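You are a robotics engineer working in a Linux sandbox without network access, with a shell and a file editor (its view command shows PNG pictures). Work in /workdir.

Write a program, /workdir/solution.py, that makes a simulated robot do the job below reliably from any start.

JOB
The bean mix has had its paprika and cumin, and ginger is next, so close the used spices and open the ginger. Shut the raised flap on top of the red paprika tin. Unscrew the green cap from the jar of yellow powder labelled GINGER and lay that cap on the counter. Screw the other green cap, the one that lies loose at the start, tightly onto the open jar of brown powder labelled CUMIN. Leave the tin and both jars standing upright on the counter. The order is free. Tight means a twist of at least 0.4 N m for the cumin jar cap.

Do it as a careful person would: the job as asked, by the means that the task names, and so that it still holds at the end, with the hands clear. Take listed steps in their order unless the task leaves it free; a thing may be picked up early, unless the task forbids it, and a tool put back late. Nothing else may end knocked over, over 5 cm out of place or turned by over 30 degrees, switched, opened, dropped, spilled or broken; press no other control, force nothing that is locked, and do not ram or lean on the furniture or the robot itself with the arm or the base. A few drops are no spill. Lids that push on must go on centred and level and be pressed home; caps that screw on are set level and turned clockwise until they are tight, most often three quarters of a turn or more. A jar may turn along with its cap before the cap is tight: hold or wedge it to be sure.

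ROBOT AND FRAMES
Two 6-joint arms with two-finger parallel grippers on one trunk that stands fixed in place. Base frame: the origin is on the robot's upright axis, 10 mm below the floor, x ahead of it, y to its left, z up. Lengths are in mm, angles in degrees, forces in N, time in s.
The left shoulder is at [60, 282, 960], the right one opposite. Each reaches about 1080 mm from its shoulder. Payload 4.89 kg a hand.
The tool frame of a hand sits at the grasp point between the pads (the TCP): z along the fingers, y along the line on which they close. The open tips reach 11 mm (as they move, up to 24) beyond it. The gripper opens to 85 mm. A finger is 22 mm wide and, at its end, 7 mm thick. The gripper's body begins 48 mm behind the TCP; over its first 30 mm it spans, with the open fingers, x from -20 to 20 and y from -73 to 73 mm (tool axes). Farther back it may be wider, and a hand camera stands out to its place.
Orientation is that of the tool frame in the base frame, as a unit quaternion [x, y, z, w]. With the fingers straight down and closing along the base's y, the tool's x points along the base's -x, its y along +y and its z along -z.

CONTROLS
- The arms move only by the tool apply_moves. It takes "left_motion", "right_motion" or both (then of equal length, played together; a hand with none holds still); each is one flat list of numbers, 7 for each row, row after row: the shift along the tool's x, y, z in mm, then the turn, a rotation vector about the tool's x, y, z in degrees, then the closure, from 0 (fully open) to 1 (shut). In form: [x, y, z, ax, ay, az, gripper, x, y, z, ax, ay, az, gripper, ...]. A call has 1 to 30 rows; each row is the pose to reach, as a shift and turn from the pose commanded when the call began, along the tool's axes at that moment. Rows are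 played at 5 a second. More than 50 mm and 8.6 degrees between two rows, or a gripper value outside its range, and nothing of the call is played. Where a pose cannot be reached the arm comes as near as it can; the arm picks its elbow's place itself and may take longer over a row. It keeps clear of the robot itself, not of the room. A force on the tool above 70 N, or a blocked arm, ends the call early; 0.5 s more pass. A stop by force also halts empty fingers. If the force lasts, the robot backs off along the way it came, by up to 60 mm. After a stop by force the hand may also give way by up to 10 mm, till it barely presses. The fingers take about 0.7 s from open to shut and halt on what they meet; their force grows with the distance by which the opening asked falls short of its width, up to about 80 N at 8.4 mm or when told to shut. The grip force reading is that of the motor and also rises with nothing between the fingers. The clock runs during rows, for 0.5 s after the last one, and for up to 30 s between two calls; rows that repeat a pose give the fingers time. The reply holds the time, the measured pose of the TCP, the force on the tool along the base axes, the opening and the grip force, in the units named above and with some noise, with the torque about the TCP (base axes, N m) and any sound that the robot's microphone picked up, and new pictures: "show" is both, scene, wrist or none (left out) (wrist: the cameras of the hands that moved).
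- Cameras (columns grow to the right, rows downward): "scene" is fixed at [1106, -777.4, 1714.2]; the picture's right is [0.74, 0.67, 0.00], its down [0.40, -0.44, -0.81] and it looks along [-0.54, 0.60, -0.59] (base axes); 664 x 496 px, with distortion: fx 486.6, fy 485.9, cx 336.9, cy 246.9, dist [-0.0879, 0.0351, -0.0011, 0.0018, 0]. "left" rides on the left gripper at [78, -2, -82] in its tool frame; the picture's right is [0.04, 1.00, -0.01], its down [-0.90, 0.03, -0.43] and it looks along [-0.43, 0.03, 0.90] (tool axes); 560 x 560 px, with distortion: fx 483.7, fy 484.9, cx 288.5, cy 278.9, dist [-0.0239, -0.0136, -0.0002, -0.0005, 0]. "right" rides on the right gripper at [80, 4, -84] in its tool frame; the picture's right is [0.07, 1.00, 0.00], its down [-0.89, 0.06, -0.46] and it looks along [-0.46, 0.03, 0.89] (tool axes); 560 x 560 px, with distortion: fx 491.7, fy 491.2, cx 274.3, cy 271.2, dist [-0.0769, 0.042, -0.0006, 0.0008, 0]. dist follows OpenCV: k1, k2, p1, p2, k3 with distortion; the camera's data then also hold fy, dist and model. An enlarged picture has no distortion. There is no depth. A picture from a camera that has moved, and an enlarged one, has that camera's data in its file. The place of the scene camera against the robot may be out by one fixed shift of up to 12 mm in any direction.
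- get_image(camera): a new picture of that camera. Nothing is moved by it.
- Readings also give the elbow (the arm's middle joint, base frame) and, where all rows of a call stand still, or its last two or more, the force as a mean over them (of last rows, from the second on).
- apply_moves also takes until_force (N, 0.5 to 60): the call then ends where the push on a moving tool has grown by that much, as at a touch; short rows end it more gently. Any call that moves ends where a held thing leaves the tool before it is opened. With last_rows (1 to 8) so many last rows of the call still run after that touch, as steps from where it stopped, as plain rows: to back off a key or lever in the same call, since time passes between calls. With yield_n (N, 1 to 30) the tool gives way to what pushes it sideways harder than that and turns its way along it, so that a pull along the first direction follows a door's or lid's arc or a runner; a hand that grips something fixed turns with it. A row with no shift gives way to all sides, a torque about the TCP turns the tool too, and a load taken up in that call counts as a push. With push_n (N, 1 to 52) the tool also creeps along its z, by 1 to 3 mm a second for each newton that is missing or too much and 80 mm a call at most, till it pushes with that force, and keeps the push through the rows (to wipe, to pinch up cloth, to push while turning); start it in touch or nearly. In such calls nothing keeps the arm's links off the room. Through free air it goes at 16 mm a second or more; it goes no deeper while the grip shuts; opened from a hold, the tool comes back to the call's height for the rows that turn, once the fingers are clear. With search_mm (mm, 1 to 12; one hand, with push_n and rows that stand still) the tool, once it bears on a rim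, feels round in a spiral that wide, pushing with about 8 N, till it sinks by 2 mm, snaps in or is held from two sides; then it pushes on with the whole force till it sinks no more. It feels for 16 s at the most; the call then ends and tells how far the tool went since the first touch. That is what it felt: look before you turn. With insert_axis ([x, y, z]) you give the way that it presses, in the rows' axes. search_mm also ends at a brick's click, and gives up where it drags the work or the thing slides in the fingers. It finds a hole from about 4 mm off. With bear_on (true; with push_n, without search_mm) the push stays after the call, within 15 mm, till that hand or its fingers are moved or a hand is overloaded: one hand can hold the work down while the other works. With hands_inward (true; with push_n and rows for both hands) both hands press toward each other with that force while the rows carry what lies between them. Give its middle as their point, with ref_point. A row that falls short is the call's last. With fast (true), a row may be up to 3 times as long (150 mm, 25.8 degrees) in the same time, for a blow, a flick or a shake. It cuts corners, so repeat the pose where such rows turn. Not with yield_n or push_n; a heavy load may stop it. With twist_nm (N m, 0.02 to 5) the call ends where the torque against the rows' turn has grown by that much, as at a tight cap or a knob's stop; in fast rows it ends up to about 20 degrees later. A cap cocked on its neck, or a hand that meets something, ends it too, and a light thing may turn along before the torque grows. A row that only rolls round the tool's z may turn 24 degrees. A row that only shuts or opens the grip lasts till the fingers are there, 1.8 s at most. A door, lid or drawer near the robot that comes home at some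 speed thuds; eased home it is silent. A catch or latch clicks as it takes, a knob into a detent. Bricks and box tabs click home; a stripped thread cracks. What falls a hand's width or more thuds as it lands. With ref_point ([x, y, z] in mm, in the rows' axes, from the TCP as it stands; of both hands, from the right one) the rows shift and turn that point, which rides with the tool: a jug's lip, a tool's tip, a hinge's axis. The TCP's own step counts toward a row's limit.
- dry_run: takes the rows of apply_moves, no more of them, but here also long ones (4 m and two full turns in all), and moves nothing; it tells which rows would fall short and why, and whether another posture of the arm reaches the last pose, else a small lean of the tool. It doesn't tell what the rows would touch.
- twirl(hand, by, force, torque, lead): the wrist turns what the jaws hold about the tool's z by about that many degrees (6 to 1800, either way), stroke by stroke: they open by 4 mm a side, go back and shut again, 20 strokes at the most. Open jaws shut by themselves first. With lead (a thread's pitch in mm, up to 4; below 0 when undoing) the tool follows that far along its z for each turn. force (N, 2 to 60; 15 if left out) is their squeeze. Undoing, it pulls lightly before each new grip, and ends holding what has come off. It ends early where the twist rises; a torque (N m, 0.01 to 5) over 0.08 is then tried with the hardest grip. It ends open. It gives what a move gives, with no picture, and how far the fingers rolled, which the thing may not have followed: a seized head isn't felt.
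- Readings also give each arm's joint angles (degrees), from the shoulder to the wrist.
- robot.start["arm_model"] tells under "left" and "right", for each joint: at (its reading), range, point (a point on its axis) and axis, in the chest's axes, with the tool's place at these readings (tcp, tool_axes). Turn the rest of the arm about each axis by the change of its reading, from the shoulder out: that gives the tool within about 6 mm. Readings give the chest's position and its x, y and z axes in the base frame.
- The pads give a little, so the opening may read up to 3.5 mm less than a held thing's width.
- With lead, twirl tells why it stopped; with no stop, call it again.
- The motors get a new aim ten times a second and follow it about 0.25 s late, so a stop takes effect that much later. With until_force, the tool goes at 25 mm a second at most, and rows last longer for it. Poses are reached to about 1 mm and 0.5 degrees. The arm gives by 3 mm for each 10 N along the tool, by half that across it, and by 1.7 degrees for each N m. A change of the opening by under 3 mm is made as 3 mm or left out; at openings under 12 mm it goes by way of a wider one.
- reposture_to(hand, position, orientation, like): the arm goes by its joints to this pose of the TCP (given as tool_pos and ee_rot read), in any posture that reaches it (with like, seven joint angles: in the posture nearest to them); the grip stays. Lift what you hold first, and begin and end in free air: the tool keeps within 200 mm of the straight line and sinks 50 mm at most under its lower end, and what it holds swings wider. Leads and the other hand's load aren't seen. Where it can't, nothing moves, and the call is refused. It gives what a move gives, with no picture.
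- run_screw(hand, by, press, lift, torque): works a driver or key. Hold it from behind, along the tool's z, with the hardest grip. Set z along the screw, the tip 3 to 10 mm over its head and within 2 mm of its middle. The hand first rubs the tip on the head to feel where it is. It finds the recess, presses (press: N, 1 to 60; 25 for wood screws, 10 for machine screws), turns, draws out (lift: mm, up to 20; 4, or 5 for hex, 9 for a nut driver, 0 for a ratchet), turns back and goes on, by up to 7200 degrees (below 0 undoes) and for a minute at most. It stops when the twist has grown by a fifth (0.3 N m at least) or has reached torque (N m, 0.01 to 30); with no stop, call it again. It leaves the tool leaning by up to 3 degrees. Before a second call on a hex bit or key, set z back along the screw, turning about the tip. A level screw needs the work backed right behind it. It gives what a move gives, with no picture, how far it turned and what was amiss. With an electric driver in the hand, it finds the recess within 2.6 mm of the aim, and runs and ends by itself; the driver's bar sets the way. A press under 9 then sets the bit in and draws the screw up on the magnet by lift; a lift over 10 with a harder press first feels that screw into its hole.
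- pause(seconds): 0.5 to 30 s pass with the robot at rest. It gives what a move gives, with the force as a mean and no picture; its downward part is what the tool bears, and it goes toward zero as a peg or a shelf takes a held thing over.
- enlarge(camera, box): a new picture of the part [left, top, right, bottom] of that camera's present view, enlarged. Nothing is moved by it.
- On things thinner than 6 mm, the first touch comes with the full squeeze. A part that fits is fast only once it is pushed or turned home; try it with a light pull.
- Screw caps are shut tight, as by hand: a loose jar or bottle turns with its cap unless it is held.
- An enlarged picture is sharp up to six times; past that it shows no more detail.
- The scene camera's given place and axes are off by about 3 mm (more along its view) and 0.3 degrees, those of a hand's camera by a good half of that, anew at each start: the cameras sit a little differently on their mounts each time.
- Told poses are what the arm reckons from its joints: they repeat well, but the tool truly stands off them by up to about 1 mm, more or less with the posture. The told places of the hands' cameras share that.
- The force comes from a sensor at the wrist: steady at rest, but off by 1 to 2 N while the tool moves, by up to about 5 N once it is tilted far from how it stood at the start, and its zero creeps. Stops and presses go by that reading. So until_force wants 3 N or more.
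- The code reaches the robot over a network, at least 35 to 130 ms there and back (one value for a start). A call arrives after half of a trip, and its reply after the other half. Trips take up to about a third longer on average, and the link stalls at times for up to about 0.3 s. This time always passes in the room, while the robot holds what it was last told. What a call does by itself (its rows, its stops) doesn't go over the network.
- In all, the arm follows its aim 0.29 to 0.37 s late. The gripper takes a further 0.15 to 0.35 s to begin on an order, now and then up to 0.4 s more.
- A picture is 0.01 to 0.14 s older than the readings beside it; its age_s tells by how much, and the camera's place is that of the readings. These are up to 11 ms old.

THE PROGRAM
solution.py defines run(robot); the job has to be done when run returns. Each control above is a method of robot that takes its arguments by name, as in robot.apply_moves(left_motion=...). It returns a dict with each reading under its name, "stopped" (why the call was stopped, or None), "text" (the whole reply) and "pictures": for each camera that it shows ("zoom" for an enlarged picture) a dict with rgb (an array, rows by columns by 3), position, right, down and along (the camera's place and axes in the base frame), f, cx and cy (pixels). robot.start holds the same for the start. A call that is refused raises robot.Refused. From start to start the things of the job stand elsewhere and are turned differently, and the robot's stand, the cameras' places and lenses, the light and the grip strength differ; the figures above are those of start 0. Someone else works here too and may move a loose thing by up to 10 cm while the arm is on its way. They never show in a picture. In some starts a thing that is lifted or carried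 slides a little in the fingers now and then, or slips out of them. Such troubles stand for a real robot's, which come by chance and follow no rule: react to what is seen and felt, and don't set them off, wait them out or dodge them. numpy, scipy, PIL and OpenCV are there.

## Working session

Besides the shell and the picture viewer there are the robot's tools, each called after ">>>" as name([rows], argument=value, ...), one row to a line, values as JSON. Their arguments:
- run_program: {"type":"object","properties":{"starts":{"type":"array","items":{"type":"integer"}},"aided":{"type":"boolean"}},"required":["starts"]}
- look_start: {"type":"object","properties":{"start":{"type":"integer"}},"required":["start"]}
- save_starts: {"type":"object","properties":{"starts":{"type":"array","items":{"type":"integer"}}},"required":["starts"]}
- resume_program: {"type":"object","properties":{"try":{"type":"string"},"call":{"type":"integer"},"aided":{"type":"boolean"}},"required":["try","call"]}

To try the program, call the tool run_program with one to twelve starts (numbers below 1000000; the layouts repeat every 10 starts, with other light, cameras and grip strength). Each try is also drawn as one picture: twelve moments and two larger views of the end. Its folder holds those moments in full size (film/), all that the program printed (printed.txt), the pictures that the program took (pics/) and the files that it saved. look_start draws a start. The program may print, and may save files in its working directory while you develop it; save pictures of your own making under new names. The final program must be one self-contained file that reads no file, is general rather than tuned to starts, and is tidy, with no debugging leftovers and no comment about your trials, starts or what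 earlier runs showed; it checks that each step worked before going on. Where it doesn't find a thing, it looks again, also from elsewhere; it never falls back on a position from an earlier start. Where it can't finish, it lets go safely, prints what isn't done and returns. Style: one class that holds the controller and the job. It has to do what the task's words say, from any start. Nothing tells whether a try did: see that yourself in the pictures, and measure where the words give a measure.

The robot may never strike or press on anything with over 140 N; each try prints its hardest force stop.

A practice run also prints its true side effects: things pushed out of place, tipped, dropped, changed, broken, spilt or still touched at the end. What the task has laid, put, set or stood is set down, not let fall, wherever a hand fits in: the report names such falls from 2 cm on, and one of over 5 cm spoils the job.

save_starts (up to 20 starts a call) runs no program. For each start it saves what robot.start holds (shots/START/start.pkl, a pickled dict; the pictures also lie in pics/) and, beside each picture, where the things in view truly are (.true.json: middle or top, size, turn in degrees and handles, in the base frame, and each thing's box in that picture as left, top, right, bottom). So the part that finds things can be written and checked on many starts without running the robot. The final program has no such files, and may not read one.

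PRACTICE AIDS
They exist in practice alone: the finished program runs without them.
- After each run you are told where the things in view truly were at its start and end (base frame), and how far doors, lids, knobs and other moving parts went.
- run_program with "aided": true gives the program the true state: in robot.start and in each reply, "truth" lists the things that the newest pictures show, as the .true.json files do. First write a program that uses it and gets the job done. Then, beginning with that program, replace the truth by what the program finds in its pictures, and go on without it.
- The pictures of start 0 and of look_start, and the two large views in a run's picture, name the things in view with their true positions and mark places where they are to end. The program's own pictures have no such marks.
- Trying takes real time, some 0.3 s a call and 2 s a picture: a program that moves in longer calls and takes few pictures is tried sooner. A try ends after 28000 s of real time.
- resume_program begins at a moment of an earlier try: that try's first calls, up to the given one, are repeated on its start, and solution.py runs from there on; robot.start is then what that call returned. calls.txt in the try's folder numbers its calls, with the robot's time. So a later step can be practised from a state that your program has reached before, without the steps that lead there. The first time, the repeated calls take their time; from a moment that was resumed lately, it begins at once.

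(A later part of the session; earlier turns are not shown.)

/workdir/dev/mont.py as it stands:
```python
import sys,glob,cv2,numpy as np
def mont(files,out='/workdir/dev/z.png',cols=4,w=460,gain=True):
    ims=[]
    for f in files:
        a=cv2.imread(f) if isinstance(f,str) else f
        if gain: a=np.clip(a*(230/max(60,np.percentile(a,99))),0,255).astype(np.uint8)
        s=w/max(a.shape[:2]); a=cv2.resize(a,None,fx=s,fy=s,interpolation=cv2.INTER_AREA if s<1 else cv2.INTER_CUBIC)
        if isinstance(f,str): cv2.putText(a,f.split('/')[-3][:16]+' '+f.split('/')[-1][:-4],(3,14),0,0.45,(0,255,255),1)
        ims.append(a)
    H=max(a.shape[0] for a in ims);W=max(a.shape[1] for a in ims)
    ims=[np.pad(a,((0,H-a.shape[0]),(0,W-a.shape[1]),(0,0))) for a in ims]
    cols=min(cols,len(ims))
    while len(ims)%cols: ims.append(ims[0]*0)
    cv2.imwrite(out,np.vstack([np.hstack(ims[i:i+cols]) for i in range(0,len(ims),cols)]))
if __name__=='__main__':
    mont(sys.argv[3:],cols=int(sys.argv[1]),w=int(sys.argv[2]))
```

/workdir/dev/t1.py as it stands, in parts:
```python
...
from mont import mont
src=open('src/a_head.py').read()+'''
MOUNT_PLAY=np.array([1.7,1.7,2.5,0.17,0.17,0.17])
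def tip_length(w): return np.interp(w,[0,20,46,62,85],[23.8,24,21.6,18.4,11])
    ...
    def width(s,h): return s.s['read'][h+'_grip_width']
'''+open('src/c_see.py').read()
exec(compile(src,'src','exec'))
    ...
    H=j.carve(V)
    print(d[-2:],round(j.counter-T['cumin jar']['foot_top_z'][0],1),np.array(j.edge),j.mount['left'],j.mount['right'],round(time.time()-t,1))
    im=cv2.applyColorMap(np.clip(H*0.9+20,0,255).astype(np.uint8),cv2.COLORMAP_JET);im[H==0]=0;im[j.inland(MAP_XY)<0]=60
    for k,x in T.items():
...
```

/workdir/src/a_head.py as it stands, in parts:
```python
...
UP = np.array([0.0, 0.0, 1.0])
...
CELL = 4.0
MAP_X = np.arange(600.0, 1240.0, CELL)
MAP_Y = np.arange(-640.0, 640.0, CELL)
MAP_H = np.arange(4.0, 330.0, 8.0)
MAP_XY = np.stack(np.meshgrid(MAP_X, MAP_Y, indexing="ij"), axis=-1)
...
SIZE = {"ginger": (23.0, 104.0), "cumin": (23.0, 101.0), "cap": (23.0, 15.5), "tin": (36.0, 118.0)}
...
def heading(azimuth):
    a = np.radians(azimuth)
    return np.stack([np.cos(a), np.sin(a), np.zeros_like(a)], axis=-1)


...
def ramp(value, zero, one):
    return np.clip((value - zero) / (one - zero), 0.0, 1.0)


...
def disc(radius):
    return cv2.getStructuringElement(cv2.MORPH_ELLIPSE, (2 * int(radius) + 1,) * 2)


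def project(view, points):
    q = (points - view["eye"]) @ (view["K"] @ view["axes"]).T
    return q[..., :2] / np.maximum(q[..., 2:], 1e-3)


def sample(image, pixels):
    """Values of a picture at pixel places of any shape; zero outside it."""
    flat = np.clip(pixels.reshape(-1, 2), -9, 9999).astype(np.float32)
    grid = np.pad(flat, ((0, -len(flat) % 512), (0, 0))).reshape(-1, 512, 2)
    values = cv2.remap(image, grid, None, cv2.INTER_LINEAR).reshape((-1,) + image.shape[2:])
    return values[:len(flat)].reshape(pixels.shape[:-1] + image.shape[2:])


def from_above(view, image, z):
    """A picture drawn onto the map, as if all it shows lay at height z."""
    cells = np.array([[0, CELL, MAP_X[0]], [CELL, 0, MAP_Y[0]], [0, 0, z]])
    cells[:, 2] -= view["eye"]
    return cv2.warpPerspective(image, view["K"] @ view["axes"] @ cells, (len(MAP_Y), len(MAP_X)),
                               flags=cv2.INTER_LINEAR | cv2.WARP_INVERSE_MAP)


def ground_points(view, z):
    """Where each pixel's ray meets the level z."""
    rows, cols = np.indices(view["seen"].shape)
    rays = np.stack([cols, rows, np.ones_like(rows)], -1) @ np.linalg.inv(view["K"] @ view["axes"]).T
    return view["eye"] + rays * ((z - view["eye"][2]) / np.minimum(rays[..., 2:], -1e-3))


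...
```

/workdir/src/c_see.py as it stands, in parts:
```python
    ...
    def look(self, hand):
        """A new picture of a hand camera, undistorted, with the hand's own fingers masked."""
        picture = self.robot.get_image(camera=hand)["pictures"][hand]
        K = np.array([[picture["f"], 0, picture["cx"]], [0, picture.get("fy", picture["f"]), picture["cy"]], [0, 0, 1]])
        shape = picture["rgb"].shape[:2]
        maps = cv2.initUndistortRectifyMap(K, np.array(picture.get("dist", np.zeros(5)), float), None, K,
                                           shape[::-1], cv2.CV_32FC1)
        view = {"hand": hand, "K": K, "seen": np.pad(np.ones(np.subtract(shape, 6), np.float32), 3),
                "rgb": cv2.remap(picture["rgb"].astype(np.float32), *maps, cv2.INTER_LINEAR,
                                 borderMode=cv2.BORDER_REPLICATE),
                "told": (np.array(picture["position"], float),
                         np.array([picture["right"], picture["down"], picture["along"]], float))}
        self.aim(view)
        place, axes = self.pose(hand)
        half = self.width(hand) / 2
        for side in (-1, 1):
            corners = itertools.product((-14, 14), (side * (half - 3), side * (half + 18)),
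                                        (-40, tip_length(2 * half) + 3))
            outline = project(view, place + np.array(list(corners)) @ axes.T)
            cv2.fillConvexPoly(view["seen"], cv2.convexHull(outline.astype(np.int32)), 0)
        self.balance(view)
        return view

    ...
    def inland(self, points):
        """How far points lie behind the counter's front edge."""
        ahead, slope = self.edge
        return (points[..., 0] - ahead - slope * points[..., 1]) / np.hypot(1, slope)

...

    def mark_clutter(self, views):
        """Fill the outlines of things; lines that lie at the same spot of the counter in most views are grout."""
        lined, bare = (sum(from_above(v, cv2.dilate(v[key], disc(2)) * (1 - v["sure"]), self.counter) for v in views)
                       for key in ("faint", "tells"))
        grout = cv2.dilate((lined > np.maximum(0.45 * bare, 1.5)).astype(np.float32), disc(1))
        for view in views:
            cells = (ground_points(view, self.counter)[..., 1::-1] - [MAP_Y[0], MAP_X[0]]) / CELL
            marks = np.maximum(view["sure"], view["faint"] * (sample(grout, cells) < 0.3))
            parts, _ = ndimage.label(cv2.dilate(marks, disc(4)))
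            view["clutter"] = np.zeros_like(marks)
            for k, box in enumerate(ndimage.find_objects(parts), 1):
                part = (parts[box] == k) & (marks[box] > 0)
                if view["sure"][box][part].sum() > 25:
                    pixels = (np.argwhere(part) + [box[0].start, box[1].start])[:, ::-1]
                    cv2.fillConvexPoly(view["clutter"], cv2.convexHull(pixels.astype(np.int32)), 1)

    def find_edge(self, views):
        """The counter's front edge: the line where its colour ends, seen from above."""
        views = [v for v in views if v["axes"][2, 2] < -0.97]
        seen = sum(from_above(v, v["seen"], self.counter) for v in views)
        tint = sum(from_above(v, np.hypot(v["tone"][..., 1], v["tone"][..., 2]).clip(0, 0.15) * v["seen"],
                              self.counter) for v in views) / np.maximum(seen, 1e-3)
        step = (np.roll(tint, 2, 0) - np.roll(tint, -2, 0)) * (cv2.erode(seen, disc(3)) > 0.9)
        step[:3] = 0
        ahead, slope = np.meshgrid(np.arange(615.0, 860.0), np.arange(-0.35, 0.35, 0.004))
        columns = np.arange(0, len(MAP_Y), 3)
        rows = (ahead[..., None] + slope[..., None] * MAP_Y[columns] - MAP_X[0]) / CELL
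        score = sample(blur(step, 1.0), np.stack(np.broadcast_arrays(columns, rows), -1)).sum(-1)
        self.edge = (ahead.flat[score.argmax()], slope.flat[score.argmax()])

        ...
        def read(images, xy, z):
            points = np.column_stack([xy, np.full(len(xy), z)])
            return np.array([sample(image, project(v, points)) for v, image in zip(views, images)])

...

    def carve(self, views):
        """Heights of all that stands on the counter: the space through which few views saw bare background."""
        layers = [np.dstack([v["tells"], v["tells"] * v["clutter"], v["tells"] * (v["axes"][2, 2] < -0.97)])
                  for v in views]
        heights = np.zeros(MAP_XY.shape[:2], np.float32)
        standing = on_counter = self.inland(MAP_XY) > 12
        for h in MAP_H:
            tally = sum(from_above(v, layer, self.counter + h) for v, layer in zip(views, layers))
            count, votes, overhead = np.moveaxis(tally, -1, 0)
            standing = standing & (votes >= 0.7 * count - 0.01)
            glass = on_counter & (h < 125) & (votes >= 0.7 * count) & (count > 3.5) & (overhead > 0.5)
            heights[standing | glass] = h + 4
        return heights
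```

View /workdir/dev/z.png

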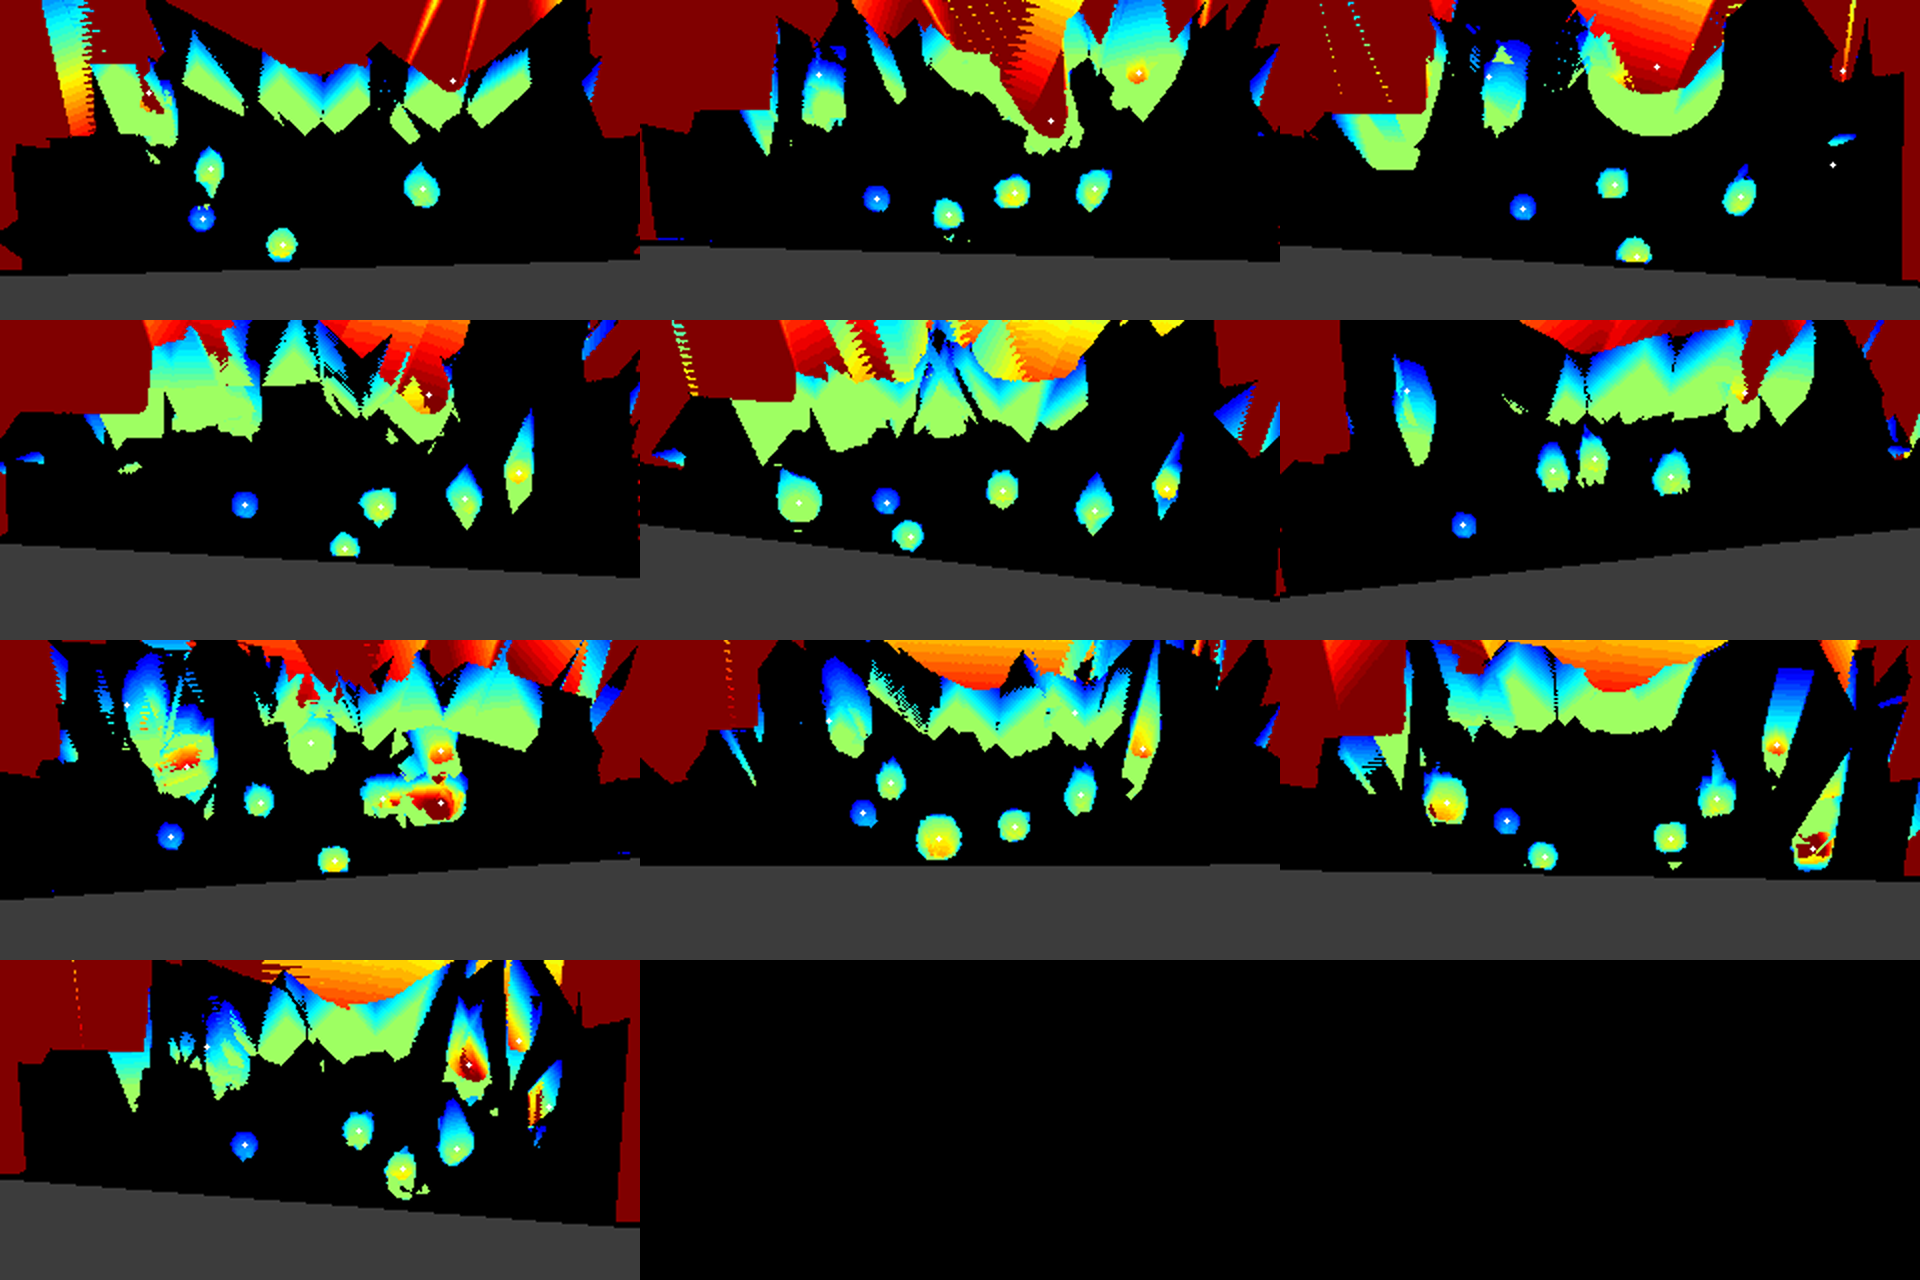

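View /workdir/dev/z2.png

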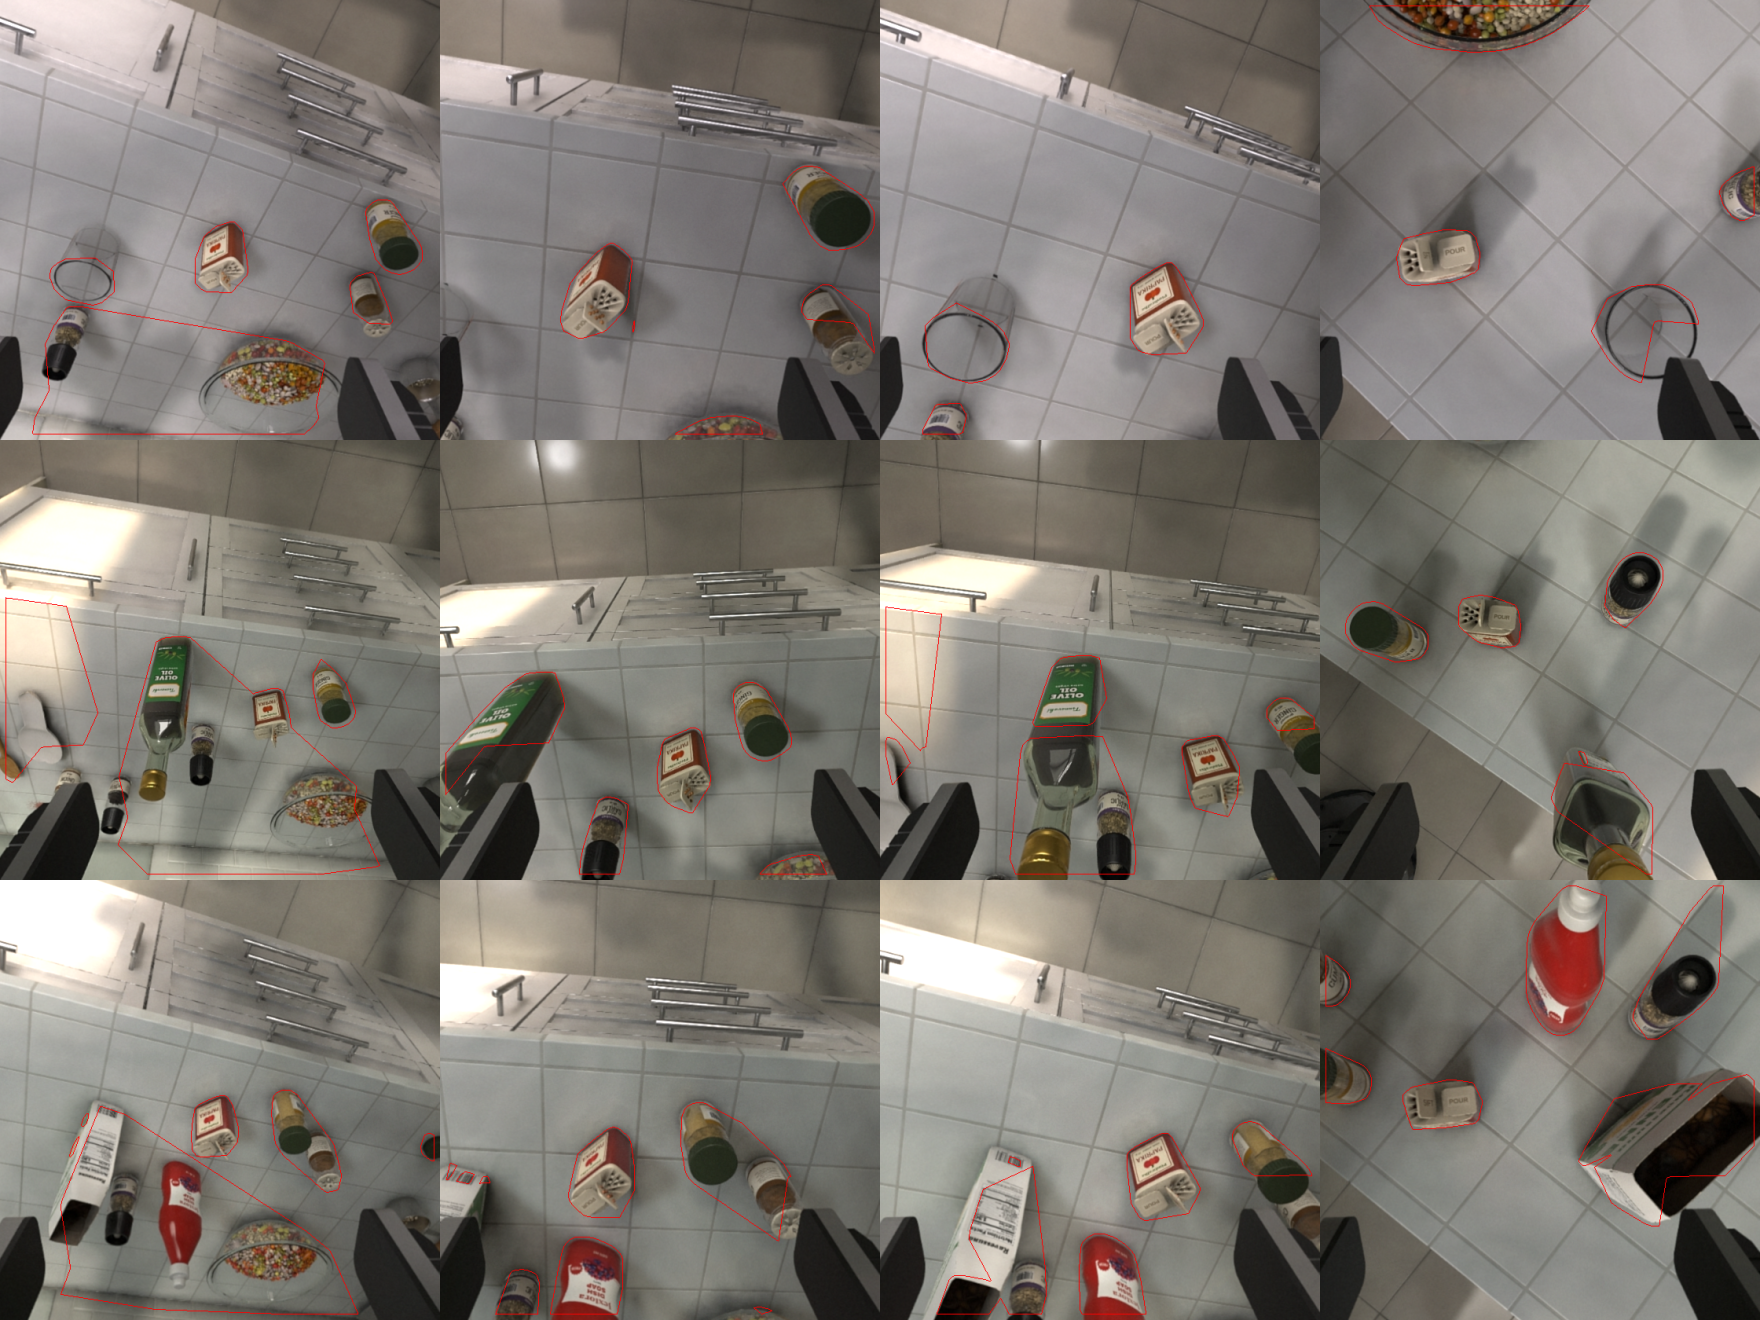

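```bash
cd /workdir; python3 - <<'EOF'
s=open('src/c_see.py').read()
a=s.index('    def mark_clutter');b=s.index('    def find_edge')
s=s[:a]+'''    def mark_clutter(self, views):
        """Fill the outlines of things; faint lines that steep and slanted views agree on are grout."""
        grout = np.ones(MAP_XY.shape[:2], np.float32)
        for group in by_steepness(views):
            lined, bare = (sum(from_above(v, cv2.dilate(v[key], disc(2)) * (1 - v["sure"]), self.counter)
                               for v in group) for key in ("faint", "tells"))
            grout *= cv2.dilate((lined > 0.35 * bare + 0.1).astype(np.float32), disc(1))
        for view in views:
            cells = (ground_points(view, self.counter)[..., 1::-1] - [MAP_Y[0], MAP_X[0]]) / CELL
            marks = np.maximum(view["sure"], view["faint"] * (sample(grout, cells) < 0.3))
            parts, _ = ndimage.label(cv2.dilate(marks, disc(5)))
            hulls = np.zeros_like(marks)
            for k, box in enumerate(ndimage.find_objects(parts), 1):
                part = (parts[box] == k) & (marks[box] > 0)
                if view["sure"][box][part].sum() > 25:
                    pixels = (np.argwhere(part) + [box[0].start, box[1].start])[:, ::-1]
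                    cv2.fillConvexPoly(hulls, cv2.convexHull(pixels.astype(np.int32)), 1)
            view["clutter"] = hulls * bridged(marks * hulls > 0, 34)

'''+s[b:]
s=s.replace('views = [v for v in views if v["axes"][2, 2] < -0.97]','views = by_steepness(views)[0]')
s=s.replace('''itertools.product((-14, 14), (side * (half - 3), side * (half + 18)),
                                        (-40, tip_length(2 * half) + 3))''','''itertools.product((-13, 12.5), (side * (half - 2), side * (half + 18)),
                                        (-40, tip_length(2 * half)))''')
a=s.index('    def carve')
s=s[:a]+'''    def carve(self, views):
        """Heights of all that stands on the counter: the space through which few views saw bare background."""
        groups = [[(v, np.dstack([v["tells"], v["tells"] * v["clutter"]])) for v in group]
                  for group in by_steepness(views)]
        heights = np.zeros(MAP_XY.shape[:2], np.float32)
        standing = on_counter = self.inland(MAP_XY) > 12
        for h in MAP_H:
            (steep, steep_votes), (slanted, slanted_votes) = (
                np.moveaxis(sum(from_above(v, layer, self.counter + h) for v, layer in group), -1, 0)
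                for group in groups)
            filled = ((steep_votes + slanted_votes >= 0.66 * (steep + slanted) - 0.01)
                      & (steep_votes >= 0.49 * steep) & (slanted_votes >= 0.49 * slanted))
            standing = standing & filled
            glass = on_counter & filled & (h < 120) & (steep > 0.9) & (slanted > 1.9) & (steep_votes > 0.6 * steep)
            heights[standing | glass] = h + 4
        return heights

    def evidence(self, views, colour, points):
        """Per view, how much of the colour shows at points (last axis but one), and how much of them is in sight."""
        pixels = [project(view, points) for view in views]
        seen = np.array([sample(view["seen"], p).mean(-1) for view, p in zip(views, pixels)])
        share = np.array([sample(view[colour], p).mean(-1) for view, p in zip(views, pixels)])
        return share, seen

    def likeness(self, name, views, places):
        """How well the thing, standing at each of the places, explains the views: 0 to 1."""
        def pooled(colour, offsets, group=views):
            share, seen = self.evidence(group, colour, feet + offsets)
            return share.sum(0) / (seen.sum(0) + 0.15) if group else 1.0

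        feet = np.concatenate([places, np.full(places.shape[:-1] + (1,), self.counter)], -1)[..., None, :]
        around, top = heading(np.arange(0.0, 360, 30)), SIZE[name][1] * UP
        column = np.arange(8.0, 72, 4)[:, None] * UP
        if name == "cap":
            return pooled("green", top + np.vstack([19 * around, 8 * around[::3]])) - pooled("green", 36 * around)
        slanted = [v for v in views if v["axes"][2, 2] > -0.97]
        if name == "ginger":
            lid = pooled("green", top + np.vstack([19 * around, 8 * around[::3]])) - pooled("green", top + 36 * around)
            return lid * ramp(pooled("yellow", column, slanted), 0.02, 0.15)
        if name == "cumin":
            lid = pooled("cream", top + 17 * around) - 0.5 * pooled("cream", top + 30 * around)
            body = pooled("brown", column, slanted) - pooled("brown", 55 * UP + 55 * around, slanted)
            return lid * ramp(body - pooled("red", column, slanted), 0.02, 0.2)
        lid = pooled("cream", 87 * UP + np.vstack([15 * around, 7 * around[::3]]))
        body = pooled("red", np.vstack([h * UP + 22 * around for h in (10, 30, 50)]), slanted)
        return lid * ramp(body - pooled("red", 40 * UP + 70 * around, slanted), 0.02, 0.2)

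'''
open('src/c_see.py','w').write(s)
h=open('src/a_head.py').read()
h=h.replace('def project(view','''def bridged(mask, reach):
    """The mask with gaps narrower than twice the reach closed and its hollows filled."""
    grown = cv2.distanceTransform((~np.pad(mask, reach + 1)).astype(np.uint8), cv2.DIST_L2, 5) <= reach
    shrunk = cv2.distanceTransform(ndimage.binary_fill_holes(grown).astype(np.uint8), cv2.DIST_L2, 5) > reach
    return mask | shrunk[reach + 1:-reach - 1, reach + 1:-reach - 1]


def by_steepness(views):
    """The views that look straight down, and the slanted ones."""
    return [v for v in views if v["axes"][2, 2] < -0.97], [v for v in views if v["axes"][2, 2] >= -0.97]


def project(view''',1)
open('src/a_head.py','w').write(h)
t=open('dev/t1.py').read()
t=t.replace("    im=cv2.apply","""    for n,k in (('cap','cumin jar cap'),('ginger','ginger jar'),('cumin','cumin jar'),('tin','paprika tin')):
        t=time.time();S=j.likeness(n,V,MAP_XY)*(j.inland(MAP_XY)>5);c=np.array(T[k]['centre'][:2]);near=np.linalg.norm(MAP_XY-c,axis=-1)<40
        i=np.unravel_index(S.argmax(),S.shape);i2=np.unravel_index((S*~near).argmax(),S.shape)
        print('    ',n,MAP_XY[i]-c,round(S[i],2),'2nd',round(S[i2],2),MAP_XY[i2],round(time.time()-t,1),end='')
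    print()
    im=cv2.apply""").replace("np.array(j.edge),j.mount['left'],j.mount['right'],round(time.time()-t,1))","end='')")
open('dev/t1.py','w').write(t)
EOF
python3 dev/t1.py
```

```text
20 -0.5     cap [2. 2.] 0.97 2nd 0.17 [800.  76.] 0.8     ginger [-1.  2.] 0.97 2nd 0.19 [1228. -552.] 1.1     cumin [-2.  0.] 0.93 2nd 0.25 [988. 328.] 1.4     tin [-12. -14.] 0.97 2nd 0.3 [ 820. -204.] 1.4
21 -1.1     cap [ 2. -1.] 0.95 2nd 0.14 [ 928. -116.] 0.8     ginger [-4.  2.] 0.95 2nd 0.02 [1160. -108.] 1.0     cumin [-1.  0.] 0.96 2nd 0.2 [1024.  276.] 1.4     tin [-12.  10.] 0.9 2nd 0.31 [ 820. -272.] 1.3
22 -1.3     cap [1. 0.] 0.96 2nd 0.16 [772. -76.] 0.9     ginger [1. 2.] 0.89 2nd 0.01 [1148. -492.] 1.1     cumin [-1.  2.] 0.93 2nd 0.27 [1092.  -92.] 1.6     tin [ 8. -6.] 0.92 2nd 0.32 [ 804. -284.] 1.4
23 1.9     cap [ 2. -1.] 0.96 2nd 0.13 [ 948. -132.] 0.8     ginger [-3.  1.] 0.97 2nd 0.01 [ 828. -112.] 1.0     cumin [-1.  0.] 0.91 2nd 0.13 [1056.  160.] 1.5     tin [-12. -13.] 0.98 2nd 0.31 [ 852. -320.] 1.4
24 -0.2     cap [1. 1.] 0.79 2nd 0.13 [988. -88.] 0.8     ginger [-1. -1.] 0.95 2nd 0.01 [ 896. -416.] 1.0     cumin [1. 1.] 0.93 2nd 0.18 [1164.  -96.] 1.5     tin [  3. -17.] 0.92 2nd 0.24 [ 824. -248.] 1.4
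25 1.4     cap [ 0. -1.] 0.96 2nd 0.17 [1060.   -4.] 0.8     ginger [-4.  1.] 0.96 2nd 0.04 [920.   4.] 1.1     cumin [-3.  0.] 0.9 2nd 0.22 [1036.  352.] 1.5     tin [ 10. -12.] 0.95 2nd 0.31 [ 884. -144.] 1.4
26 -1.5     cap [-1.  2.] 0.91 2nd 0.14 [860. -20.] 0.7     ginger [ 0. -3.] 0.89 2nd 0.0 [1132.   20.] 1.0     cumin [-2.  1.] 0.91 2nd 0.18 [1104.  536.] 1.4     tin [ -3. -19.] 0.95 2nd 0.16 [ 912. -164.] 1.2
27 1.1     cap [0. 0.] 0.96 2nd 0.14 [ 944. -116.] 0.8     ginger [-1. -2.] 0.98 2nd 0.01 [1032. -364.] 1.1     cumin [-2.  0.] 0.95 2nd 0.09 [1100.  236.] 1.4     tin [ 13. -12.] 0.93 2nd 0.36 [960. 140.] 1.4
28 1.1     cap [ 0. -1.] 0.9 2nd 0.34 [ 824. -440.] 0.8     ginger [-3.  2.] 0.96 2nd 0.08 [ 788. -408.] 1.0     cumin [-1.  1.] 0.91 2nd 0.18 [1132. -488.] 1.4     tin [  4. -16.] 0.92 2nd 0.35 [ 880. -236.] 1.3
29 2.2     cap [-1.  1.] 0.94 2nd 0.13 [ 892. -188.] 0.8     ginger [-1. -3.] 0.97 2nd 0.0 [1060.  212.] 1.0     cumin [-3. -2.] 0.91 2nd 0.19 [1160. -500.] 1.4     tin [ 10. -13.] 0.91 2nd 0.16 [1212.  -84.] 1.4
```

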